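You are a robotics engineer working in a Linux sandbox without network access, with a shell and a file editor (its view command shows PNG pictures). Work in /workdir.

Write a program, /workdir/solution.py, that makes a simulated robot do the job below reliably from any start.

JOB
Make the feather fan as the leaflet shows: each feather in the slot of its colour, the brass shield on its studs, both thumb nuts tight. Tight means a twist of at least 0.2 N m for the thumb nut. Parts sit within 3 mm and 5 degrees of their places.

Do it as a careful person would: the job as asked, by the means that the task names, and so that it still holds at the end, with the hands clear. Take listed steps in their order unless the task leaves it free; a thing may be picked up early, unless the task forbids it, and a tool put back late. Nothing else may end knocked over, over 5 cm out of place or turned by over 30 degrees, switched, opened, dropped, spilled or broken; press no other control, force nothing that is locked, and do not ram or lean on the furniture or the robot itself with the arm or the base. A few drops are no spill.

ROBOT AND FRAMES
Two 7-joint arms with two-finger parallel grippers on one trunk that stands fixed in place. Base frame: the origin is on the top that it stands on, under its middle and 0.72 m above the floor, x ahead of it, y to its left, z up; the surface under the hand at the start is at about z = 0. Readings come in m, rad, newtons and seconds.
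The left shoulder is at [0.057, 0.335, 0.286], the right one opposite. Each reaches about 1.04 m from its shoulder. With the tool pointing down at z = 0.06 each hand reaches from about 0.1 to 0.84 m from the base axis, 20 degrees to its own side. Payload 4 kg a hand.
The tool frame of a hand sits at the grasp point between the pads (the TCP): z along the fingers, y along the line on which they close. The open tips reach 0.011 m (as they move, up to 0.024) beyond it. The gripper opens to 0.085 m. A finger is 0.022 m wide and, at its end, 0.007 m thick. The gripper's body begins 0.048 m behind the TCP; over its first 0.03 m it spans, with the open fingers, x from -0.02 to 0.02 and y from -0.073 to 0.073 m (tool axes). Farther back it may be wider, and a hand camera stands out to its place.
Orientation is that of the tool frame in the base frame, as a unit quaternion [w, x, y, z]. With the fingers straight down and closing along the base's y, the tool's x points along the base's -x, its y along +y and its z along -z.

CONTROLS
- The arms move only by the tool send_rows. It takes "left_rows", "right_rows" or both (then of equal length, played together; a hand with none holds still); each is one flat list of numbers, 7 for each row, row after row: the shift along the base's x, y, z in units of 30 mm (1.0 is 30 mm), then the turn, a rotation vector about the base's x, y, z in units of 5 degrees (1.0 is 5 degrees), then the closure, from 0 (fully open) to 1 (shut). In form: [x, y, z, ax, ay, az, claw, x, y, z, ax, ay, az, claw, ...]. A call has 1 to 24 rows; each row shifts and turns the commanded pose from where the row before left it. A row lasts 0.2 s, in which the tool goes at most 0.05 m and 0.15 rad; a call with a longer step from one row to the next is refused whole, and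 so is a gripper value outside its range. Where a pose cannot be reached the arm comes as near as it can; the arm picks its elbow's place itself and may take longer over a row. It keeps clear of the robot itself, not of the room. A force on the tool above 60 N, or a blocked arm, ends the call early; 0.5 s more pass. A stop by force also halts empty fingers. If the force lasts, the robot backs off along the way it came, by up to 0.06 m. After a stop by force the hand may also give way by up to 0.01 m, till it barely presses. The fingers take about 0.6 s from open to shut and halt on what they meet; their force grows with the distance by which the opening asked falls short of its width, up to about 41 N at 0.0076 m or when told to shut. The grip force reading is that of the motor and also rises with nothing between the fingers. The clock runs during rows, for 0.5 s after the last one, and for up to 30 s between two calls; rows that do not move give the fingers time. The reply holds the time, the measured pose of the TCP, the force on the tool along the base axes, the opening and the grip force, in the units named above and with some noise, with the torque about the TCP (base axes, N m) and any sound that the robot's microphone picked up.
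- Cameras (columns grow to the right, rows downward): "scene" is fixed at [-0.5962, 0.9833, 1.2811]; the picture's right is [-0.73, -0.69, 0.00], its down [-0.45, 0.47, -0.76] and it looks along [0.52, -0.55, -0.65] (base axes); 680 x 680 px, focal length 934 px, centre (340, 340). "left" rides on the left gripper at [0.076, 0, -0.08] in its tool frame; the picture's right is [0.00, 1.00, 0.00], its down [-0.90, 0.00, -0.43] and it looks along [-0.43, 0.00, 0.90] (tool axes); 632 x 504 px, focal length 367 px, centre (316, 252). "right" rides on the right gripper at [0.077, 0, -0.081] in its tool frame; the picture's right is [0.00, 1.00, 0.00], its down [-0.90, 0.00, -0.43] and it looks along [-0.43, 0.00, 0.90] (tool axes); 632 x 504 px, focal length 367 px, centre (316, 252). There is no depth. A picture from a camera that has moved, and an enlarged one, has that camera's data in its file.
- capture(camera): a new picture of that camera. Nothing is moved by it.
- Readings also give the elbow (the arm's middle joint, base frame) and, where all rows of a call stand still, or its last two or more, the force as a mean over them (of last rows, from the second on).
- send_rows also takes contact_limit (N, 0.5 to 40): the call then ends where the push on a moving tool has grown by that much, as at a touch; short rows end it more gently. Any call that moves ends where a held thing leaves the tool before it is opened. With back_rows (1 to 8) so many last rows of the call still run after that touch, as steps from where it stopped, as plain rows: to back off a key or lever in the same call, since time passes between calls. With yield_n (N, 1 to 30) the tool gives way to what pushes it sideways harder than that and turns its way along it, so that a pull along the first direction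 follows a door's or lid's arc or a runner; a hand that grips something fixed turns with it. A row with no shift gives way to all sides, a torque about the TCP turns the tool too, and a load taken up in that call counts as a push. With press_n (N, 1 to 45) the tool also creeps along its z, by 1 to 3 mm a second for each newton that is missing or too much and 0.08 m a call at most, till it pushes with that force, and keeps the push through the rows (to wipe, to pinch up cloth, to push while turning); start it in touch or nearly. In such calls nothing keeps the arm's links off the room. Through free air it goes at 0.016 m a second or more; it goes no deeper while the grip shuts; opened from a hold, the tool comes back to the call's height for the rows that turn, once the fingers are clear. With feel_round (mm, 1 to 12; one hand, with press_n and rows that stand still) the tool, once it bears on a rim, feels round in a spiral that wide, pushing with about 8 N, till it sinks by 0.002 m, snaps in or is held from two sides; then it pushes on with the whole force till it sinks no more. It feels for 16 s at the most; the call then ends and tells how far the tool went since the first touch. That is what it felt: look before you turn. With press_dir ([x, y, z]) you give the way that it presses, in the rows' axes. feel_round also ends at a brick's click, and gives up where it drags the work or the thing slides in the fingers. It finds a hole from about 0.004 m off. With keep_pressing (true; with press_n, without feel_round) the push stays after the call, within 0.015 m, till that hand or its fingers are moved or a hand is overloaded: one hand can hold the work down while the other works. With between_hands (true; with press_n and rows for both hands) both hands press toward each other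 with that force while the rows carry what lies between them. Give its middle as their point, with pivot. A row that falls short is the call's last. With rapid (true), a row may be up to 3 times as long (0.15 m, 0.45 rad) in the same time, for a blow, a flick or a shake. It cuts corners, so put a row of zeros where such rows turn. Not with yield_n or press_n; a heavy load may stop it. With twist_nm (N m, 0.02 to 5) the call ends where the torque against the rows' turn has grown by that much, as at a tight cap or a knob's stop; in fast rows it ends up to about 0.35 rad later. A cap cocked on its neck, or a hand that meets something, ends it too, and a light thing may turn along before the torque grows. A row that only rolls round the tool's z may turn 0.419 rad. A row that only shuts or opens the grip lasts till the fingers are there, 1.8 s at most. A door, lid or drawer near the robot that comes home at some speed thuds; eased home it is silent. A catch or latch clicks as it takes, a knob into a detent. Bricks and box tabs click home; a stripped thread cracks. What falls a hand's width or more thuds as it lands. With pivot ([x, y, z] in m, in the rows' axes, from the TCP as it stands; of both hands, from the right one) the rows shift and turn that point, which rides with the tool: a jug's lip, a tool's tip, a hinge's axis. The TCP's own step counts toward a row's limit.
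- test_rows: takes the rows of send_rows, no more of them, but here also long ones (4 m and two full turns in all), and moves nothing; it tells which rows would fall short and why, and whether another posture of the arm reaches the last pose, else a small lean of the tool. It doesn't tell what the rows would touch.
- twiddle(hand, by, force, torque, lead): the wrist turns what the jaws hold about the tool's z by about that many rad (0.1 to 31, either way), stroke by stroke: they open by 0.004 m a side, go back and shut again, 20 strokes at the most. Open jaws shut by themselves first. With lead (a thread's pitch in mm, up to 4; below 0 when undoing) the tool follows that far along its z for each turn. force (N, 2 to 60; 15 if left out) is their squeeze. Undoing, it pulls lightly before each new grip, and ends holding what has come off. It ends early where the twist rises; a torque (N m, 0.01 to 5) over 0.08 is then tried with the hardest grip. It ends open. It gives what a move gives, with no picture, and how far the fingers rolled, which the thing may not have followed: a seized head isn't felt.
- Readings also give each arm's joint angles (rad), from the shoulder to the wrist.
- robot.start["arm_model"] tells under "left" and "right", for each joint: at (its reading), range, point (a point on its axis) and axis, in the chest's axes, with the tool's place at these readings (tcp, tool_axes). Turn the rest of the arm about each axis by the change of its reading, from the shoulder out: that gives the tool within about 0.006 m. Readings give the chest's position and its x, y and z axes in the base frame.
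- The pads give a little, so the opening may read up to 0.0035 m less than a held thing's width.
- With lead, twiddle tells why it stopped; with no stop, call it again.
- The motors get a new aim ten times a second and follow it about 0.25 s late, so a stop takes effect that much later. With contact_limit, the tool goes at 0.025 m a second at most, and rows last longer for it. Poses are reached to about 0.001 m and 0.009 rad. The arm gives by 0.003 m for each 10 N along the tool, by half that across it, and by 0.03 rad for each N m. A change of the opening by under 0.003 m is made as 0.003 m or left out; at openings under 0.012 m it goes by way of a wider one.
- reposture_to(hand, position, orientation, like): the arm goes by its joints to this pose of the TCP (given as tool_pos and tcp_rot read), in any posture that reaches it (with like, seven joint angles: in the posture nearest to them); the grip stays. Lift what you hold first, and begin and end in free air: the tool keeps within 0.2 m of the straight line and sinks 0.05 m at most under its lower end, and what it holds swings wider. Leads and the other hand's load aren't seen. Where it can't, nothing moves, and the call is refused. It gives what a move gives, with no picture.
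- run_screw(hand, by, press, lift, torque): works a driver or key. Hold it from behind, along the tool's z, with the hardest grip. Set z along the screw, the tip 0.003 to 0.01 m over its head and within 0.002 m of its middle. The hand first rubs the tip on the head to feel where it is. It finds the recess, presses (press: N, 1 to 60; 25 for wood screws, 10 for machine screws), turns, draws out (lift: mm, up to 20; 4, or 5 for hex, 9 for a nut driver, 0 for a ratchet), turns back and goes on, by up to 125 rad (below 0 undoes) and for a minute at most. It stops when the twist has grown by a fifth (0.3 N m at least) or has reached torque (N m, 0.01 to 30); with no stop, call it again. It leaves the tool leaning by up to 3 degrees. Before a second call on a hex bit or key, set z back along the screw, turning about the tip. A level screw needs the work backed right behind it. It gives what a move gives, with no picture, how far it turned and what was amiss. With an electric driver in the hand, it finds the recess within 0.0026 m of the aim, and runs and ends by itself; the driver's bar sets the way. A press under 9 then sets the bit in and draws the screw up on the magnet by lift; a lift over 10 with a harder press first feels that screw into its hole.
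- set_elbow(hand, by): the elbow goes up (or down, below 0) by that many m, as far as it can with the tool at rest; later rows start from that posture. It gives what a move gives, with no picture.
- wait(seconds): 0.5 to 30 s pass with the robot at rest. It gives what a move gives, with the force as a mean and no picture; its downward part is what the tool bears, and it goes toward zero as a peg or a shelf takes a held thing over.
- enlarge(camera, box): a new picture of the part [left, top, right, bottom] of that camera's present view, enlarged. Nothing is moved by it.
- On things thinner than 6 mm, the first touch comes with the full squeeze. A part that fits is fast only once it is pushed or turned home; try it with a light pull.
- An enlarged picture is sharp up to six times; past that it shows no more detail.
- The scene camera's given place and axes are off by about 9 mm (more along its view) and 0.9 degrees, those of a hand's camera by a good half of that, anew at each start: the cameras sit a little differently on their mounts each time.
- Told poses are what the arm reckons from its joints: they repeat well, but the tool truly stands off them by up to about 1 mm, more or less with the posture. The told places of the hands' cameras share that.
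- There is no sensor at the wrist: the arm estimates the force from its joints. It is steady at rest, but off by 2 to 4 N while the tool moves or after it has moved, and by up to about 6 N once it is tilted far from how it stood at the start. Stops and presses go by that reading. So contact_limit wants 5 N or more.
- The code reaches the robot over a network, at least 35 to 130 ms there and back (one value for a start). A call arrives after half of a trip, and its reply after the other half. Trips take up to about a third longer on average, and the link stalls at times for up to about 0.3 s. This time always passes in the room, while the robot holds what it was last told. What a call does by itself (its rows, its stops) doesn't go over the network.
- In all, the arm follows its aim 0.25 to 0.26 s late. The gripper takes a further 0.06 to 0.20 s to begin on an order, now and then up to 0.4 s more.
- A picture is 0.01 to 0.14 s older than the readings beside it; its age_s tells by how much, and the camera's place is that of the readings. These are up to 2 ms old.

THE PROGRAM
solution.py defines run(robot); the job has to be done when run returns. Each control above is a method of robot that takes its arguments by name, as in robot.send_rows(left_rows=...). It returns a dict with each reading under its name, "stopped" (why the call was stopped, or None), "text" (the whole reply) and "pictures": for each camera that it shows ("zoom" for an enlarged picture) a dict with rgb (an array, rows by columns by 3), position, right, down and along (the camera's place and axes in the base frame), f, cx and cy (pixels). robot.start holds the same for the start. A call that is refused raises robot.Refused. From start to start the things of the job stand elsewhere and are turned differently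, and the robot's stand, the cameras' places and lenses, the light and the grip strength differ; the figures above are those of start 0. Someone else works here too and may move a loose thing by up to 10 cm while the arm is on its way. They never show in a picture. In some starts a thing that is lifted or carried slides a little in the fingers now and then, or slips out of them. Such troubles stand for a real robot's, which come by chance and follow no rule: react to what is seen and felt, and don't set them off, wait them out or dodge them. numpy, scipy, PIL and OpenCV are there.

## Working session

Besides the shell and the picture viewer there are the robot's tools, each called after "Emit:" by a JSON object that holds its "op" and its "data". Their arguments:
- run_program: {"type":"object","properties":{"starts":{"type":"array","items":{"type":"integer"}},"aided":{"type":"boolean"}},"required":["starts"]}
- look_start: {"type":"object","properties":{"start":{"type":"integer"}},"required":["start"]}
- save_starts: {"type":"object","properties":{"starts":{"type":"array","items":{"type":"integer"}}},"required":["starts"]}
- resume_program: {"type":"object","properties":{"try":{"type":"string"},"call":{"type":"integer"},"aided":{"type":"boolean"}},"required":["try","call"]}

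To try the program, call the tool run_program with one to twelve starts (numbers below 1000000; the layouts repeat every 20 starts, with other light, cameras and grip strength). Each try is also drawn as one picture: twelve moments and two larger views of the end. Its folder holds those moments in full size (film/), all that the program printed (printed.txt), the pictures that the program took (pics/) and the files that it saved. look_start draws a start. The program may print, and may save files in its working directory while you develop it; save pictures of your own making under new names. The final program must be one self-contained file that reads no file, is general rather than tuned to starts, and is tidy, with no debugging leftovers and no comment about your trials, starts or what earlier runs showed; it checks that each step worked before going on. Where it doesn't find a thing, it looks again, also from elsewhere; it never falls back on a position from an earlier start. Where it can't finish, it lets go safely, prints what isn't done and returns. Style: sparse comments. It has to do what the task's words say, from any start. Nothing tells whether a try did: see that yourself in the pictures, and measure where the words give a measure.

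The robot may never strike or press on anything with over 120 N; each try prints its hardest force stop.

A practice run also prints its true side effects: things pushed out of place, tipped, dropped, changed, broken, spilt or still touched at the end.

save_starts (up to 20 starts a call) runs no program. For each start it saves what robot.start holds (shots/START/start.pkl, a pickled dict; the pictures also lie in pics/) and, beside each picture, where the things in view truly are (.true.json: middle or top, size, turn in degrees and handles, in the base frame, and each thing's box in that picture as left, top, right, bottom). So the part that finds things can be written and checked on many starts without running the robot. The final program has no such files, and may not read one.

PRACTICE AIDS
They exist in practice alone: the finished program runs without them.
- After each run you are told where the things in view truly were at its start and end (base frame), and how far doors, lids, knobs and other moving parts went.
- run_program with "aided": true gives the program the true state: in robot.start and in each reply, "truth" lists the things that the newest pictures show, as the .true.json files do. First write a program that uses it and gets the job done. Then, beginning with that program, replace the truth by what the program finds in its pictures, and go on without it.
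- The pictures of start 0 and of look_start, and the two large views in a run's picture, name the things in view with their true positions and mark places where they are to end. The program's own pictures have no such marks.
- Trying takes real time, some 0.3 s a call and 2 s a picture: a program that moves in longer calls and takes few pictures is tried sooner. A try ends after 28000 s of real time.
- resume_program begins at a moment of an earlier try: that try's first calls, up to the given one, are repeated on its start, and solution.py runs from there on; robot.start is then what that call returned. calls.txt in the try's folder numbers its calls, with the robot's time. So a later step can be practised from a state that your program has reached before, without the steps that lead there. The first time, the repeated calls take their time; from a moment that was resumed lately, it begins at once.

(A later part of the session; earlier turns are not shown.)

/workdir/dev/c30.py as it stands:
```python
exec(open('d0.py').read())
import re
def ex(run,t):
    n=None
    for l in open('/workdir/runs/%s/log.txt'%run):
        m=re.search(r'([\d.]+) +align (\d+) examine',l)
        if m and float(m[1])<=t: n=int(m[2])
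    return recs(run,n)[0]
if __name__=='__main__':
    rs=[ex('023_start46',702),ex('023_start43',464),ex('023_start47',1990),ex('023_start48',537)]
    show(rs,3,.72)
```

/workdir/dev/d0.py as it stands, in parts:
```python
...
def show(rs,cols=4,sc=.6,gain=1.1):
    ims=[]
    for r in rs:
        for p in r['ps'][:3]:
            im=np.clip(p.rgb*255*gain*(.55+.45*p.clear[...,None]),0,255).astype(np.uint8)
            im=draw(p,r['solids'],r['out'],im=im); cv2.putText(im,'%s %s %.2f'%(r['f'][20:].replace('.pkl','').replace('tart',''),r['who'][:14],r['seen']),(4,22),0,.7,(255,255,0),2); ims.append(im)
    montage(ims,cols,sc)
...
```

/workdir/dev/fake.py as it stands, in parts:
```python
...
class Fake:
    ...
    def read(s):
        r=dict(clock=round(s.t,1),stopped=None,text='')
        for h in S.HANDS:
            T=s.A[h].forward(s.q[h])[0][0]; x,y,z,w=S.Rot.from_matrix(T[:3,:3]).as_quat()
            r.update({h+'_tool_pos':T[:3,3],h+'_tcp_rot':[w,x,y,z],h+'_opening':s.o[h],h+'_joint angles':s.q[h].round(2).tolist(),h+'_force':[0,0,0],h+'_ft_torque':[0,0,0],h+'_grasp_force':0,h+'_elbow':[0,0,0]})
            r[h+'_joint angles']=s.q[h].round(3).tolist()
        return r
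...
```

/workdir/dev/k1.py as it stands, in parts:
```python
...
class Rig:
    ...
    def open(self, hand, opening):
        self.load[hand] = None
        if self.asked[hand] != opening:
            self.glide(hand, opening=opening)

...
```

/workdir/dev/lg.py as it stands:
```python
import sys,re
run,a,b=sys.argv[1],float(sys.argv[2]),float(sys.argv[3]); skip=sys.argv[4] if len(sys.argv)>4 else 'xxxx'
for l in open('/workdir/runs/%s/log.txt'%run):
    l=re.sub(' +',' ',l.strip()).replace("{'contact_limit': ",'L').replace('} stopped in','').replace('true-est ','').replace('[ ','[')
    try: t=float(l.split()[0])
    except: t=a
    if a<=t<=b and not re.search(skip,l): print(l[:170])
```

```bash
cd /workdir/dev; F='search|route|REFUSED|sight_tang|sight_socket|share|recover<fill|sight_racked<|sight_dots|# fill|# follow|stop L9|held|# let_go|seized|IN u|sight_seated<|examine<|find_|SURVEY|MISHAP go|DONE|pick_up<'; for s in 61 62; do echo == $s; python lg.py 024_start$s 90 2000 "$F" | sed 's/, (.feather board.*//; s/ call [0-9]* real [0-9]*//' | cut -c1-150 | grep -v END | head -100; done
```

```text
== 61
94.4 ## red [299.0, 390.0] -> -40 left (-75, 42)
161.6 ## green [379.0, 359.0] -> -24 left (-165, 30)
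197.7 ## brown [376.0, 297.0] -> -8 left (-165, 30)
224.4 ## brown [299.0, 265.0] -> 8 left (-165, 30)
249.5 ## green [378.0, 419.0] -> 24 left (-105, 42)
277.1 ## red [298.0, 326.0] -> 40 left (-165, 30)
305.1 ## yellow [377.0, -264.0] -> [379.0, 296.0] left (-105, 42)
352.1 ## yellow [379.0, 296.0] -> -32 right (-15, 25)
402.1 ## blue [298.0, -233.0] -> -16 left (-15, 30)
431.3 @@ FORCED DROP at [294. -24.1 159.3 10.6 -0.3 -1.3]
434.4 the blue feather slipped in the left hand
457.7 ODD [('blue feather', [0.267, -0.074, 0.024], 152.0, 102)
457.7 # recover
483.2 examined [287.9 -34.1 34.6 54.9 -90.6 44.1] [-0.9 -0.1 1.7] yaw 152.0 tilt 102
483.2 # pick_up
486.1 the right arm finds no way to [0.3 -0.1 0.1]
493.1 ODD [('blue feather', [0.267, -0.074, 0.024], 152.0, 102)
493.1 # recover
523.1 examined [287.8 -34.4 34.6 99.9 60.6 -80.9] [1. -0. 1.4] yaw 152.0 tilt 102
523.1 # pick_up
523.1 the right arm finds no way to [0.3 -0.1 0.1]
532.1 ODD [('blue feather', [0.267, -0.074, 0.024], 152.0, 102)
532.1 # recover
577.1 examined [287. -35.3 31.7 69.7 54. -108.7] [19.9 4.3 -5.2] yaw 152.0 tilt 102
577.1 # pick_up
616.4 MISHAP seize the left hand missed the blue feather
616.4 the left hand missed the blue feather
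637.3 ODD [('blue feather', [0.268, -0.074, 0.024], 152.0, 102)
637.3 # recover
727.8 examined [288.5 -34.8 34.4 99.7 61.4 -81.8] [1. 0.2 1. ] yaw 152.0 tilt 102
727.8 # pick_up
727.8 the right arm finds no way to [0.3 -0.1 0.1]
736.3 ODD [('blue feather', [0.268, -0.074, 0.024], 152.0, 102)
736.3 # recover
796.0 MISHAP recover a blue feather is not to be found [0.0161, 0.0196]
796.0 a blue feather is not to be found
819.0 ODD [('blue feather', [0.268, -0.074, 0.024], 152.0, 102)
819.0 # recover
878.4 examined [279.2 -58.1 24.2 -31.7 27.6 107.6] [-8.1 16. -52. ] yaw 152.0 tilt 102
892.9 examined [279. -58. 25. -32.1 27.8 103.1] [-8.8 15.1 -53.2] yaw 152.0 tilt 102
907.5 examined [281.7 -28.9 49.6 10.9 -41.3 -85.7] [35.6 -29.9 -71.1] yaw 152.0 tilt 102
936.9 examined [288.6 -34.7 34.5 54.5 -90.8 44.2] [-1. -0.2 1.1] yaw 152.0 tilt 102
936.9 # pick_up
936.9 the right arm finds no way to [0.3 -0.1 0.1]
946.7 ODD [('blue feather', [0.268, -0.074, 0.024], 152.0, 102)
946.7 # recover
977.2 examined [287.5 -35.7 32.6 44.3 -61.6 44.5] [-19.9 -4.4 -5.7] yaw 152.0 tilt 102
977.2 # pick_up
1011.5 MISHAP seize the left hand missed the blue feather
1011.5 the left hand missed the blue feather
1045.3 ODD [('blue feather', [0.269, -0.075, 0.024], 151.0, 102)
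1045.3 # recover
1071.1 examined [289.9 -35.4 34.5 100.8 59.3 -81.4] [1. 0.8 1.5] yaw 151.0 tilt 102
1071.1 # pick_up
1071.1 the right arm finds no way to [0.3 -0.1 0.1]
1080.2 ODD [('blue feather', [0.269, -0.075, 0.024], 151.0, 102)
1080.2 # recover
1175.3 examined [278.7 -23.6 72.9 112.9 3.3 -34.7] [24.2 -19.3 20. ] yaw 151.0 tilt 102
1191.1 examined [289.5 -35.6 37.8 51.5 -74.1 41.1] [-15.2 -3.8 -0.7] yaw 151.0 tilt 102
1191.1 # pick_up
1228.6 MISHAP seize the left hand missed the blue feather
1228.6 the left hand missed the blue feather
1248.5 real 1962
== 62
97.3 ## red [301.0, 391.0] -> -40 left (-75, 42)
165.2 ## green [379.0, 359.0] -> -24 left (-165, 30)
203.6 ## brown [377.0, 298.0] -> -8 left (-165, 30)
230.2 ## brown [298.0, 264.0] -> 8 left (-165, 30)
242.3 @@ FORCED DROP at [378. 149.1 148. -5.8 -0.5 0.2]
245.6 the brown feather slipped in the left hand
260.9 ODD [('brown feather', [0.345, 0.154, 0.043], -75.0, 80)
260.9 # recover
322.2 examined [411. 158.5 32.8 86.9 -39.6 -99.8] [1. -0.4 -0.1] yaw -75.0 tilt 80
322.2 # pick_up
326.4 the left arm finds no way to [0.4 0.2 0.1]
340.6 ODD [('brown feather', [0.345, 0.154, 0.043], -75.0, 80)
340.6 # recover
382.5 examined [261.7 150.5 45.8 80.4 13.6 127.8] [-29.8 -30.1 4.9] yaw -75.0 tilt 80
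489.1 examined [381.8 157. 38.5 95.5 66.9 78.1] [-3. -2.9 -104. ] yaw -75.0 tilt 80
489.1 MISHAP recover a brown feather is not to be found [0.0199, 0.0853]
489.1 a brown feather is not to be found
505.0 ODD [('brown feather', [0.345, 0.154, 0.043], -75.0, 80)
505.0 # recover
544.7 examined [410.9 158.5 33. 86.9 -39.7 -99.7] [1.1 -0.5 -0.2] yaw -75.0 tilt 80
544.7 # pick_up
544.7 the left arm finds no way to [0.4 0.2 0.1]
561.3 ODD [('brown feather', [0.345, 0.154, 0.043], -75.0, 80)
561.3 # recover
699.4 examined [380.4 155.8 39.5 -88.3 69.8 -63.7] [-2.3 4.7 -102.3] yaw -75.0 tilt 80
699.4 MISHAP recover a brown feather is not to be found [0.0199, 0.0853]
699.4 a brown feather is not to be found
715.5 ODD [('brown feather', [0.345, 0.154, 0.043], -75.0, 80)
715.5 # recover
755.1 examined [411. 158.6 32.6 -34.5 -75.7 46.1] [-1. 0.3 0. ] yaw -75.0 tilt 80
755.1 # pick_up
779.6 # set_down
800.9 # recover
835.9 examined [429. -127.9 16.2 124. 12.4 -119.6] [-0.3 0.3 0.4] yaw -79.0 tilt 92
835.9 # pick_up
887.4 ## brown [380.0, 357.0] -> 8 left (-165, 30)
919.5 ## green [377.0, 420.0] -> 24 left (-105, 42)
947.9 ## red [300.0, 328.0] -> 40 left (-165, 30)
975.2 ## yellow [378.0, -264.0] -> [299.0, 265.0] left (-105, 42)
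1029.6 ## yellow [299.0, 265.0] -> 32 right (45, 35)
1054.9 @@ FORCED DROP at [310.8 152.8 146.9 -30.4 -0.7 -0.7]
1058.2 the yellow feather slipped in the right hand
1067.3 ODD [('yellow feather', [0.33, 0.222, 0.031], -4.0, 109)
1067.3 # recover
1124.9 examined [327.6 181.2 44.7 -79.3 84.3 56.5] [0.2 0.6 -1.5] yaw -4.0 tilt 109
1124.9 # pick_up
1175.0 ## yellow [300.0, 389.0] -> 32 right (45, 35)
1211.1 @@ FORCED DROP at [292.4 324.2 116.6 -6.6 -1.5 -1.1]
1214.6 the yellow feather slipped in the right hand
1223.7 ODD [('yellow feather', [0.269, 0.388, 0.014], 12.0, 93)
1223.7 # recover
1278.4 examined [278.5 345.5 15.9 -81. 65.2 75.9] [-0.7 0.4 -0.9] yaw 12.0 tilt 93
1278.4 # pick_up
1278.4 # drag
1303.5 stop L5 row 6 ( F [-3.3, -1.1, 1.1] o 0.0
1310.1 # recover
1383.6 examined [279.2 346.2 16.7 -82.8 64.8 79.6] [0.1 0.5 -0.9] yaw 15.0 tilt 93
1383.6 # pick_up
1383.6 # drag
1408.8 stop L5 row 7 ( F [-3.3, -1.3, 3.5] o 0.0
1415.7 # recover
1487.6 examined [279.2 346. 16.8 -82.6 64.6 80. ] [0.5 0.4 -0.7] yaw 15.0 tilt 93
1487.6 # pick_up
1487.6 # drag
1513.9 stop L5 row 7 ( F [-2.5, -1.6, 1.1] o 0.0
1521.0 # recover
1595.9 examined [279.3 347.5 14.5 -84.8 57.7 75.6] [-1.3 0.3 -1.2] yaw 16.0 tilt 93
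1595.9 # pick_up
1595.9 # drag
1624.1 stop L5 row 6 ( F [-4.1, -0.5, 2.7] o 0.0
1630.8 # recover
1703.7 examined [279. 347. 16.6 -83.4 64. 79.2] [-0.1 0.2 -0.7] yaw 16.0 tilt 93
1703.7 # pick_up
1703.7 # drag
1727.8 stop L5 row 7 ( F [-2.9, -1.9, 0.9] o 0.0
1734.8 ## blue [297.0, -233.0] -> -16 left (-15, 30)
1791.3 ## yellow [299.0, -298.0] -> [300.0, 265.0] left (-105, 42)
1819.2 @@ FORCED DROP at [154.8 -21.9 245.7 4.6 -18.2 -17.5]
1822.4 the yellow feather slipped in the left hand
1839.2 ODD [('yellow feather', [0.267, 0.389, 0.014], 15.0, 93), ('yellow feather', [0.051, -0.051, 0.014], -158.0, 80)
1839.2 # recover
1864.3 examined [92. -34. 7. 69.4 -47.6 -55.1] [0.2 -0.7 0.5] yaw -158.0 tilt 80
1864.3 # pick_up
1864.3 # drag
1894.4 # recover
1897.5 real 2889
```

```bash
cd /workdir/dev; F='search|route|REFUSED|sight_tang|sight_socket|share|recover<fill|sight_racked<|sight_dots|# fill|# follow|stop L9|held|# let_go|seized|IN u|sight_seated<|find_|SURVEY|MISHAP go|DONE|pick_up<'; for s in 63; do echo == $s; python lg.py 024_start$s 90 2000 "$F" | sed 's/, (.feather board.*//; s/ call [0-9]* real [0-9]*//' | cut -c1-130 | grep -v END | head -60; done; F='search|route|REFUSED|share|sight_dots|# follow|# let_go|SURVEY|MISHAP go|refit|sight_studs|sight_nut'; for s in 64 65; do echo == $s; python lg.py 024_start$s 97 2000 "$F" | sed 's/, (.feather board.*//; s/ call [0-9]* real [0-9]*//' | cut -c1-170 | grep -v END | head -70; done
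```

```text
== 63
94.4 ## red [300.0, 391.0] -> -40 left (-75, 42)
160.3 ## green [378.0, 358.0] -> -24 left (-165, 30)
197.8 ## brown [378.0, 295.0] -> -8 left (-165, 30)
210.9 @@ FORCED DROP at [413.4 171.1 141.7 4.8 0.2 0. ]
214.6 the brown feather slipped in the left hand
228.7 ODD [('brown feather', [0.401, 0.086, 0.024], -96.0, 82)
228.7 # recover
278.7 align 44 examine<recover 0.24 [406.8 152.4 15.9 73.5 -53.9 49.6]
278.7 examined [406.8 152.4 15.9 73.5 -53.9 49.6] [4.6 2. -0. ] yaw -96.0 tilt 82
303.2 align 45 examine<recover 0.16 [369.6 148.5 34.9 67. 34. -55.6]
303.2 examined [369.6 148.5 34.9 67. 34. -55.6] [43.9 17.1 -14.2] yaw -96.0 tilt 82
320.6 align 46 examine<recover 0.18 [369.5 148.7 40. 54.1 17.5 -47.1]
320.6 examined [369.5 148.7 40. 54.1 17.5 -47.1] [60.6 -6.3 -28.7] yaw -96.0 tilt 82
413.9 align 57 examine<recover 0.12 [398.9 59.2 19.9 45.2 -3.4 -34.9]
413.9 examined [398.9 59.2 19.9 45.2 -3.4 -34.9] [-13.3 18.4 -82. ] yaw -96.0 tilt 82
441.5 align 58 examine<recover 0.13 [412.5 89. -5.2 52.6 -8.3 -22. ]
441.5 examined [412.5 89. -5.2 52.6 -8.3 -22. ] [-10.6 18.7 -43.9] yaw -96.0 tilt 82
456.6 align 59 examine<recover 0.16 [359.2 -10.5 92.3 -2.9 143.9 61.8]
456.6 examined [359.2 -10.5 92.3 -2.9 143.9 61.8] [-0.6 12.8 57.8] yaw -96.0 tilt 82
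469.6 MISHAP recover a brown feather is not to be found [0.0161, 0.0851]
469.6 a brown feather is not to be found
502.2 ODD [('brown feather', [0.401, 0.086, 0.024], -96.0, 82)
502.2 # recover
554.6 align 77 examine<recover 0.16 [315.5 152.1 55.6 62.8 74.9 -30. ]
554.6 examined [315.5 152.1 55.6 62.8 74.9 -30. ] [33.4 31.4 35.8] yaw -96.0 tilt 82
571.5 align 78 examine<recover 0.11 [399.5 86.8 -15.2 -8.3 -52. -77. ]
571.5 examined [399.5 86.8 -15.2 -8.3 -52. -77. ] [25.4 16.7 -42.2] yaw -96.0 tilt 82
657.1 align 88 examine<recover 0.12 [397.8 75.3 25.9 55.7 -1.7 -29.3]
657.1 examined [397.8 75.3 25.9 55.7 -1.7 -29.3] [-1.4 4.6 -77.2] yaw -96.0 tilt 82
674.7 align 89 examine<recover 0.12 [397.4 63.4 29.7 45.1 35.5 -113.8]
674.7 examined [397.4 63.4 29.7 45.1 35.5 -113.8] [-9.7 -7.1 -87.2] yaw -96.0 tilt 82
700.7 align 90 examine<recover 0.13 [411.6 109.5 6. 60.1 -8.7 -17.7]
700.7 examined [411.6 109.5 6. 60.1 -8.7 -17.7] [-2.9 2.9 -35.8] yaw -96.0 tilt 82
729.7 align 102 examine<recover 0.29 [408.1 151.8 13.6 77.8 -22.9 11.9]
729.7 examined [408.1 151.8 13.6 77.8 -22.9 11.9] [3.2 -1.6 -0.1] yaw -96.0 tilt 82
729.7 # pick_up
750.8 # set_down
772.2 # recover
822.7 align 114 examine<recover 0.25 [376.9 -92.6 17.6 70.1 63.1 -37.9]
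822.7 examined [376.9 -92.6 17.6 70.1 63.1 -37.9] [0.5 -1.8 1.2] yaw 18.0 tilt 92
851.7 align 115 examine<recover 0.22 [375.4 -92.1 23.5 75.4 40.3 -21.4]
851.7 examined [375.4 -92.1 23.5 75.4 40.3 -21.4] [12.6 -9.9 0.9] yaw 18.0 tilt 92
949.4 align 131 examine<recover 0.16 [371.5 155.3 36.2 79.1 -23.9 23.5]
949.4 examined [371.5 155.3 36.2 79.1 -23.9 23.5] [-26. 104.7 -163.6] yaw -90.0 tilt 0
949.4 MISHAP recover a brown feather is not to be found [0.0171, 0.0851]
949.4 a brown feather is not to be found
964.4 ODD [('brown feather', [0.396, -0.158, 0.014], 18.0, 92)
964.4 # recover
1026.7 align 145 examine<recover 0.25 [376.9 -92.4 18. 71.1 62.3 -36.6]
1026.7 examined [376.9 -92.4 18. 71.1 62.3 -36.6] [0.5 -1.8 1.4] yaw 18.0 tilt 92
1085.9 align 157 examine<recover 0.23 [377. -93.2 20.4 61.7 -94.8 107.8]
1085.9 examined [377. -93.2 20.4 61.7 -94.8 107.8] [-4.9 3.8 0.6] yaw 18.0 tilt 92
1115.0 align 158 examine<recover 0.23 [372.1 -93.6 25.5 87. -44.9 70.8]
1115.0 examined [372.1 -93.6 25.5 87. -44.9 70.8] [-10.9 -5.5 1.6] yaw 18.0 tilt 92
1169.7 align 165 examine<recover 0.14 [375.5 147.2 34.3 92.6 -46.6 46.5]
1169.7 examined [375.5 147.2 34.3 92.6 -46.6 46.5] [2.8 76.7 -200.2] yaw -90.0 tilt 0
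1200.7 align 166 examine<recover 0.16 [370.4 147.5 35.5 67.4 33.9 -55. ]
1200.7 examined [370.4 147.5 35.5 67.4 33.9 -55. ] [-121.9 -20.6 -152.9] yaw -90.0 tilt 0
1200.7 MISHAP recover a brown feather is not to be found [0.0171, 0.0851]
1200.7 a brown feather is not to be found
== 64
122.0 align 19 fetch<fit_shield 0.54 [-0.2 0.3 1.2 -0.3 -0.2 0.4]
126.0 align 20 fetch<fit_shield 0.46 [0.6 0.8 0.4 -0.3 -0. -0.1]
129.6 MISHAP seize the left hand missed the shield
129.6 the left hand missed the shield
147.6 ODD [('brass shield', [0.215, -0.29, 0.044], -90.0, 0), ('thumb nut', [0.215, 0.27, 0.016], -90.0, 0), ('thumb nut', [0.215, 0.34, 0.016], -90.0, 0), ('feather boar
147.6 # fit_shield
167.3 align 22 find_shield<seek 0.57 [209.2 -291.4 16.9 -0.1 -0.4 -0.6]
167.3 align 23 find_shield<seek 0.41 [221.4 -291.6 16.9 1. -0.3 179.4]
186.7 align 24 fetch<fit_shield 0.54 [0.2 1.3 1.6 -0.4 -0.2 0.4]
190.8 align 25 fetch<fit_shield 0.46 [0.3 1.2 0. -0.4 0. -0.2]
194.1 MISHAP seize the left hand missed the shield
194.1 the left hand missed the shield
213.6 ODD [('brass shield', [0.215, -0.29, 0.044], -90.0, 0), ('thumb nut', [0.215, 0.27, 0.016], -90.0, 0), ('thumb nut', [0.215, 0.34, 0.016], -90.0, 0), ('feather boar
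213.6 # fit_shield
233.4 align 27 find_shield<seek 0.57 [208.9 -291.3 17.2 -0.3 0.2 -0.7]
233.4 align 28 find_shield<seek 0.41 [221.1 -291.6 17.2 1.9 -0.4 179.4]
253.7 align 29 fetch<fit_shield 0.54 [0.6 1.2 1.5 -0.3 -0.2 0.6]
257.8 align 30 fetch<fit_shield 0.46 [0.1 1. -0.1 -0.4 0. -0.1]
262.1 seized left (-30, 0) 0.0172 36.7
262.8 fetched shield left (15, 0) 0.0172
269.9 @@ FORCED DROP at [276.2 18.2 70.6 1.2 0.9 -0. ]
272.9 the shield slipped in the left hand
291.6 ODD [('brass shield', [0.292, 0.018, 0.067], -80.0, 27), ('thumb nut', [0.215, 0.27, 0.016], -90.0, 0), ('thumb nut', [0.215, 0.34, 0.016], -90.0, 0), ('feather boa
291.6 # fit_shield
312.4 align 32 find_shield<seek 0.52 [276. 14.8 47. -1.7 26.7 10.2]
312.4 align 33 find_shield<seek 0.52 [276. 14.8 47. -1.7 26.7 10.2]
322.9 align 34 fetch<fit_shield 0.51 [-0.9 0.4 0.6 0.3 -0.3 0.2]
326.2 align 35 fetch<fit_shield 0.43 [1.5 0.5 0.3 -0.2 -0.2 -0.1]
330.5 seized left (-95, 0) 0.0172 36.9
332.4 MISHAP fetch the shield has to be laid down and taken anew [0.0172, 0.0851]
332.4 the shield has to be laid down and taken anew
332.4 # set_down
378.1 ODD [('brass shield', [0.25, -0.121, 0.036], -180.0, 0), ('thumb nut', [0.215, 0.27, 0.016], -90.0, 0), ('thumb nut', [0.215, 0.34, 0.016], -90.0, 0), ('feather boa
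378.1 # fit_shield
386.3 align 37 find_shield<seek 0.53 [250. -116.3 9.2 -0.6 0.5 -90.3]
386.3 align 38 find_shield<seek 0.38 [250.3 -128.5 8.4 3.5 -2.1 89.6]
420.8 align 39 fetch<fit_shield 0.49 [-0.9 -0.1 0.5 0.1 0.6 0.6]
424.9 align 40 fetch<fit_shield 0.53 [-0.8 0.5 0.6 -0.1 0.1 0.1]
428.6 seized left (-78, 0) 0.0172 36.9
431.2 fetched shield left (-15, 0) 0.0172
438.6 @@ FORCED DROP at [278.7 84.5 91.2 0. 0. -0.1]
441.4 the shield slipped in the left hand
467.4 ODD [('brass shield', [0.284, 0.085, 0.058], -90.0, 0), ('thumb nut', [0.215, 0.27, 0.016], -90.0, 0), ('thumb nut', [0.215, 0.34, 0.016], -90.0, 0), ('feather boar
467.4 # fit_shield
488.8 align 42 find_shield<seek 0.57 [277.8 85.5 31.8 -0.5 1. -0.3]
488.8 align 43 find_shield<seek 0.43 [290. 85.3 31.7 1. 0.5 179.7]
497.5 align 44 fetch<fit_shield 0.47 [-0.7 0.6 1. 0.1 0.1 -0. ]
500.6 align 45 fetch<fit_shield 0.45 [0.3 -0.8 0.8 -0.5 -0. -0. ]
504.8 seized left (-82, 0) 0.0172 36.5
506.3 fetched shield left (-15, 0) 0.0172
511.9 stop L7 row 7 ( F [0.4, 0.6, -2.1] o 0.0172
517.0 align 50 fit_shield<persist 0.55 [0.9 -0.1 1.5 -0.1 -0.1 0.3]
517.0 # start_nut
536.7 align 51 fetch<start_nut 0.45 [1. 1.1 -1.3 -0.4 0.3 0.2]
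541.0 align 52 fetch<start_nut 0.42 [0.3 -0.5 -1.3 -0.1 0.6 -0. ]
544.9 seized right (15, 8) 0.0249 37.2
547.6 fetched thumb nut right (15, 8) 0.0249
548.8 @@ FORCED DROP at [252.3 190.8 74.2 -0.4 0.9 4.6]
551.6 the thumb nut slipped in the right hand
559.2 ODD [('brass shield', [0.285, 0.085, 0.058], -90.0, 0), ('thumb nut', [0.213, 0.19, 0.016], -105.0, 180), ('thumb nut', [0.215, 0.34, 0.016], -90.0, 0), ('feather b
559.2 # start_nut
564.7 align 54 fetch<start_nut 0.54 [0.6 1.2 -1.3 -0.4 0. -0. ]
569.0 align 55 fetch<start_nut 0.50 [0.2 -0.1 -0.1 -0.1 0.1 -0.1]
573.3 seized right (59, 8) 0.0253 36.9
576.2 fetched thumb nut right (60, 8) 0.0253
579.0 @@ FORCED DROP at [256.8 171.8 87.9 -1.4 -0.1 -8. ]
582.1 the thumb nut slipped in the right hand
590.9 ODD [('brass shield', [0.285, 0.085, 0.058], -90.0, 0), ('thumb nut', [0.213, 0.19, 0.016], -105.0, 180), ('thumb nut', [0.217, 0.227, 0.016], 136.0, 0), ('feather 
590.9 # start_nut
615.5 align 57 find_nuts<seek 0.50 [-0.3 0.3 -0. 0. 0. 0. ]
== 65
122.0 align 19 fetch<fit_shield 0.55 [-0.4 -0.3 -1.3 0.1 -0.1 0.1]
126.3 align 20 fetch<fit_shield 0.46 [0.2 -0. 0.8 -0.1 0.1 -0.3]
130.5 seized left (82, 0) 0.0171 37.5
133.2 fetched shield left (15, 0) 0.0171
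135.6 @@ FORCED DROP at [252.1 -164.5 67.8 0.7 -2.4 -6.4]
138.7 the shield slipped in the left hand
157.9 ODD [('green feather', [0.38, 0.419, 0.098], -90.0, 0), ('brass shield', [0.258, -0.167, 0.04], -94.0, 3), ('thumb nut', [0.215, 0.27, 0.016], -90.0, 0), ('thumb nu
157.9 # fit_shield
168.2 align 22 find_shield<seek 0.61 [252.3 -166.2 13.5 -2.9 1.4 -4.4]
168.2 align 23 find_shield<seek 0.43 [264.6 -167.3 13.2 -0.5 4.2 175.7]
193.8 align 24 fetch<fit_shield 0.43 [-0.3 -1.4 -0.3 -0.4 -0.4 0.8]
198.1 align 25 fetch<fit_shield 0.44 [0.8 -0.9 0.1 -0.6 0.3 -0.2]
202.6 seized left (-92, 0) 0.0175 37.6
205.1 fetched shield left (-15, 0) 0.0171
206.3 @@ FORCED DROP at [265.1 -91.3 66.1 -1.1 -0.8 -3.3]
209.4 the shield slipped in the left hand
230.1 ODD [('green feather', [0.38, 0.419, 0.098], -90.0, 0), ('brass shield', [0.272, -0.095, 0.048], -92.0, 9), ('thumb nut', [0.215, 0.27, 0.016], -90.0, 0), ('thumb n
230.1 # fit_shield
238.1 align 27 find_shield<seek 0.61 [266.6 -89. 22.1 9.5 0.9 -2.1]
238.1 align 28 find_shield<seek 0.61 [266.6 -89. 22.1 9.4 1.1 -2.1]
261.8 align 29 fetch<fit_shield 0.48 [-0.7 -0.9 0.2 0. -0.1 0. ]
265.9 align 30 fetch<fit_shield 0.44 [-0.1 -0.4 0.2 0.3 -0.2 0.2]
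270.1 seized left (127, 0) 0.0171 37.8
272.5 fetched shield left (-15, 0) 0.0171
286.0 align 35 fit_shield<persist 0.54 [-0.1 0.4 0.1 0.5 -0.3 -0.1]
286.0 # start_nut
306.5 align 36 fetch<start_nut 0.48 [1.1 0.5 -0.7 -0.3 0.2 0. ]
310.8 align 37 fetch<start_nut 0.41 [0.7 0.1 -0.5 -0.1 0.5 0. ]
315.2 seized right (15, 8) 0.0248 38.0
315.2 stop { row 10 (right hand): the held thing left the tool; the commanded pose is now th F [0.1, -0.2, 0.7] o 0.0
317.6 MISHAP fetch the thumb nut slipped in the right hand [0.0339, 0.0]
317.6 the thumb nut slipped in the right hand
325.6 ODD [('green feather', [0.38, 0.419, 0.098], -90.0, 0), ('brass shield', [0.284, 0.086, 0.058], -90.0, 0), ('thumb nut', [0.231, 0.239, 0.016], -92.0, 0), ('thumb n
325.6 # start_nut
331.3 align 39 fetch<start_nut 0.55 [0.6 1.3 -1.3 -0.6 0. 0. ]
335.6 align 40 fetch<start_nut 0.51 [0.4 -0.3 -0.2 -0.2 0.2 -0. ]
340.1 seized right (58, 8) 0.0252 38.3
342.6 fetched thumb nut right (60, 8) 0.0252
346.1 @@ FORCED DROP at [256.7 118.3 90.5 0.6 -0.8 -9.9]
349.7 the thumb nut slipped in the right hand
358.7 ODD [('green feather', [0.38, 0.419, 0.098], -90.0, 0), ('brass shield', [0.284, 0.086, 0.058], -90.0, 0), ('thumb nut', [0.231, 0.239, 0.016], -92.0, 0), ('thumb n
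358.7 # start_nut
381.3 align 42 find_nuts<seek 0.51 [0. -0.1 -0.3 0. 0. 0. ]
381.3 align 43 find_nuts<seek 0.49 [0.1 -0. -0.1 0. 0. 0. ]
381.3 align 44 find_nuts<seek 0.23 [1. -0.9 -1.1 0. 0. 0. ]
381.3 align 45 find_nuts<seek 0.22 [0. -0.1 -0.1 0. 0. 0. ]
399.2 align 46 fetch<start_nut 0.39 [1.3 0.5 -0.6 0.1 0.1 0.1]
402.8 align 47 fetch<start_nut 0.47 [0.5 -0.1 -0.1 0.2 0.4 0. ]
407.0 seized right (-15, 8) 0.0248 38.0
409.0 fetched thumb nut right (-15, 8) 0.0248
410.0 @@ FORCED DROP at [237.1 80.1 65.5 -0.2 0.8 2.9]
413.1 the thumb nut slipped in the right hand
421.5 ODD [('green feather', [0.38, 0.419, 0.098], -90.0, 0), ('brass shield', [0.284, 0.086, 0.058], -90.0, 0), ('thumb nut', [0.231, 0.239, 0.016], -92.0, 0), ('thumb n
421.5 # start_nut
427.5 align 49 fetch<start_nut 0.42 [1.4 0.3 -0.7 -0.1 0.2 -0.2]
431.4 align 50 fetch<start_nut 0.47 [0.2 -0.2 -0.3 0.2 0.5 -0.1]
435.6 seized right (-17, 8) 0.0248 37.7
438.2 fetched thumb nut right (-15, 8) 0.0248
443.4 stop L6 row 9 ( F [-2.1, 0.8, 0.6] o 0.0248
446.0 stop {'feel_round': 4 row 2 (right hand): it sank and bears again, or is held from two sides; the com F [-2.4, 1.4, 0.2] o 0.0248
454.1 felt [272.5 18.4 53.2 0.3 -1.5 53.6]
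456.8 nut gap 6.3 [([0.272, 0.017, 0.046], -34.0, 0)]
456.8 # start_nut
480.1 align 56 find_nuts<seek 0.48 [-0.1 -0.1 -2.1 0. 0. 0. ]
480.1 align 57 find_nuts<seek 0.20 [-0.9 0.8 -0.8 0. 0. 0. ]
480.1 align 58 find_nuts<seek 0.38 [1.2 0.1 1.7 0. 0. 0. ]
480.1 align 59 find_nuts<seek 0.22 [0. -1. -0.7 0. 0. 0. ]
499.8 align 60 fetch<start_nut 0.39 [1.5 -0.1 -1.4 0.1 0.2 -0.1]
503.3 align 61 fetch<start_nut 0.37 [-0.3 0.5 0.2 -0.1 -0. -0.1]
507.5 seized right (150, 0) 0.0255 38.4
```

```bash
cd /workdir/dev; F='search|route|REFUSED|share|sight_dots|# follow|# let_go|SURVEY|MISHAP go|refit|sight_studs|sight_nut|find_nuts|# start'; python lg.py 024_start64 615 2000 "$F" | sed "s/, (.feather board.*//; s/ call [0-9]* real [0-9]*//; s/('brass shield[^)]*), //" | cut -c1-150 | grep -v END | head -40; echo; python lg.py 024_start65 507 2000 "$F" | sed "s/, (.feather board.*//; s/ call [0-9]* real [0-9]*//; s/('brass shield[^)]*), //;  s/('green[^)]*), //" | cut -c1-150 | grep -v END | head -40; grep "MISHAP seize" /workdir/runs/024_start6*/log.txt | cut -c15-140
```

```text
640.2 align 61 fetch<start_nut 0.52 [0.6 1.5 -0.9 -0.3 0. 0.3]
644.0 align 62 fetch<start_nut 0.50 [0.2 -0.1 -0.5 -0.2 0.3 -0. ]
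648.4 seized right (45, 8) 0.026 37.0
650.8 fetched thumb nut right (45, 8) 0.026
659.1 nut gap 5.1 [([0.272, 0.017, 0.046], 130.0, 0)]
665.7 align 68 fetch<start_nut 0.38 [1.2 0.9 -1.6 0. 0.1 0.2]
669.4 align 69 fetch<start_nut 0.38 [0.5 -0.3 -0.7 0.2 0.3 -0.1]
673.7 seized right (-107, 0) 0.026 37.1
675.9 fetched thumb nut right (-15, 0) 0.026
678.3 @@ FORCED DROP at [258.5 151.5 83.5 1.9 -5.7 43. ]
681.2 the thumb nut slipped in the right hand
689.1 ODD [('thumb nut', [0.23, 0.138, 0.016], -75.0, 0), ('thumb nut', [0.272, 0.017, 0.046], 130.0, 0), ('feather boa
738.7 align 75 fetch<start_nut 0.44 [1.2 0.7 -0.4 -0. -0. -0.1]
742.1 align 76 fetch<start_nut 0.41 [0.5 -0.1 -0. -0. -0.1 0.1]
746.5 seized right (-97, 0) 0.0249 36.6
748.4 fetched thumb nut right (0, 0) 0.0249
750.4 @@ FORCED DROP at [262.4 153.1 94.2 2.7 -7.8 38.7]
753.2 the thumb nut slipped in the right hand
761.2 ODD [('thumb nut', [0.155, 0.175, 0.012], -119.0, 90), ('thumb nut', [0.272, 0.017, 0.046], 130.0, 0), ('feather 
862.1 MISHAP fetch a thumb nut is not to be found [0.0341, 0.0161]
862.1 a thumb nut is not to be found
882.4 ODD [('thumb nut', [0.155, 0.175, 0.012], -119.0, 90), ('thumb nut', [0.272, 0.017, 0.046], 130.0, 0), ('feather 
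909.2 MISHAP fetch the thumb nut lies out of reach [0.0341, 0.0161]
909.2 the thumb nut lies out of reach
929.9 ODD [('thumb nut', [0.155, 0.175, 0.012], -119.0, 90), ('thumb nut', [0.272, 0.017, 0.046], 130.0, 0), ('feather 
1043.8 MISHAP fetch a thumb nut is not to be found [0.0341, 0.0161]
1043.8 a thumb nut is not to be found
1064.2 ODD [('thumb nut', [0.155, 0.175, 0.012], -119.0, 90), ('thumb nut', [0.272, 0.017, 0.046], 130.0, 0), ('feather
1175.8 MISHAP fetch a thumb nut is not to be found [0.0341, 0.0161]
1175.8 a thumb nut is not to be found
1196.4 ODD [('thumb nut', [0.155, 0.175, 0.012], -119.0, 90), ('thumb nut', [0.272, 0.017, 0.046], 130.0, 0), ('feather
1223.3 MISHAP fetch the thumb nut lies out of reach [0.0341, 0.0161]
1223.3 the thumb nut lies out of reach
1244.3 ODD [('thumb nut', [0.155, 0.175, 0.012], -119.0, 90), ('thumb nut', [0.272, 0.017, 0.046], 130.0, 0), ('feather
1358.5 MISHAP fetch the thumb nut lies out of reach [0.0341, 0.0161]
1358.5 the thumb nut lies out of reach
1379.5 ODD [('thumb nut', [0.155, 0.175, 0.012], -119.0, 90), ('thumb nut', [0.272, 0.017, 0.046], 130.0, 0), ('feather
1406.4 MISHAP fetch the thumb nut lies out of reach [0.0341, 0.0161]
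1406.4 the thumb nut lies out of reach
1427.3 ODD [('thumb nut', [0.155, 0.175, 0.012], -119.0, 90), ('thumb nut', [0.272, 0.017, 0.046], 130.0, 0), ('feather

507.5 seized right (150, 0) 0.0255 38.4
509.5 fetched thumb nut right (-15, 0) 0.0255
510.4 @@ FORCED DROP at [236.9 85.3 63.5 -0.3 -0.3 3. ]
513.8 the thumb nut slipped in the right hand
521.8 ODD [('thumb nut', [0.272, 0.017, 0.046], -34.0, 0), ('thumb n
562.1 align 67 fetch<start_nut 0.38 [0.9 0.4 -0.1 0. 0.1 0.4]
565.6 align 68 fetch<start_nut 0.49 [0.3 -0.2 -0.2 0.1 0.4 -0. ]
570.0 seized right (-14, 8) 0.0255 38.1
571.9 fetched thumb nut right (-15, 8) 0.0255
572.9 @@ FORCED DROP at [242.3 79.4 65.6 -0.6 1. 3.5]
576.3 the thumb nut slipped in the right hand
584.4 ODD [('thumb nut', [0.272, 0.017, 0.046], -34.0, 0), ('thumb n
686.2 MISHAP fetch the thumb nut lies out of reach [0.0339, 0.0161]
686.2 the thumb nut lies out of reach
707.2 ODD [('thumb nut', [0.272, 0.017, 0.046], -34.0, 0), ('thumb n
813.4 MISHAP fetch the thumb nut lies out of reach [0.0339, 0.0161]
813.4 the thumb nut lies out of reach
834.4 ODD [('thumb nut', [0.272, 0.017, 0.046], -34.0, 0), ('thumb n
939.9 MISHAP fetch the thumb nut lies out of reach [0.0339, 0.0161]
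939.9 the thumb nut lies out of reach
961.1 ODD [('thumb nut', [0.272, 0.017, 0.046], -34.0, 0), ('thumb n
1069.0 MISHAP fetch a thumb nut is not to be found [0.0339, 0.0161]
1069.0 a thumb nut is not to be found
1089.8 ODD [('thumb nut', [0.272, 0.017, 0.046], -34.0, 0), ('thumb 
1195.7 MISHAP fetch the thumb nut lies out of reach [0.0339, 0.0161]
1195.7 the thumb nut lies out of reach
1217.0 ODD [('thumb nut', [0.272, 0.017, 0.046], -34.0, 0), ('thumb 
1244.0 MISHAP fetch the thumb nut lies out of reach [0.0339, 0.0161]
1244.0 the thumb nut lies out of reach
1265.2 ODD [('thumb nut', [0.272, 0.017, 0.046], -34.0, 0), ('thumb 
1373.8 MISHAP fetch a thumb nut is not to be found [0.0339, 0.0161]
1373.8 a thumb nut is not to be found
1394.5 ODD [('thumb nut', [0.272, 0.017, 0.046], -34.0, 0), ('thumb 
1502.1 MISHAP fetch the thumb nut lies out of reach [0.0339, 0.0161]
1502.1 the thumb nut lies out of reach
1513.4 real 2019
024_start60/log.txt:1146.0 MISHAP seize the left hand missed the white feather 
024_start61/log.txt: 616.4 MISHAP seize the left hand missed the blue feather 
024_start61/log.txt:1011.5 MISHAP seize the left hand missed the blue feather 
024_start61/log.txt:1228.6 MISHAP seize the left hand missed the blue feather 
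024_start64/log.txt: 129.6 MISHAP seize the left hand missed the shield 
024_start64/log.txt: 194.1 MISHAP seize the left hand missed the shield 
```

```bash
cd /workdir/dev; python - <<'E'
exec(open('c30.py').read().split("if __name__")[0])
show([ex('024_start61',578),ex('024_start60',1121),ex('024_start63',279),ex('024_start63',823)],3,.72,1.3)
E
grep -h "fetched shield" /workdir/runs/02[134]_start*/log.txt | cut -c8-60 | sort | uniq -c
```

```text
      2    fetched shield left (-15, 0) 0.0171
      3    fetched shield left (-15, 0) 0.0172
      1    fetched shield left (-15, 8) 0.0171
      2    fetched shield left (-15, 8) 0.0172
      3    fetched shield left (-30, 8) 0.0179
      4    fetched shield left (-30, 8) 0.018
      2    fetched shield left (-30, 8) 0.0181
      1    fetched shield left (15, 0) 0.0171
      2    fetched shield left (15, 0) 0.0172
      1    fetched shield left (30, 8) 0.0181
```

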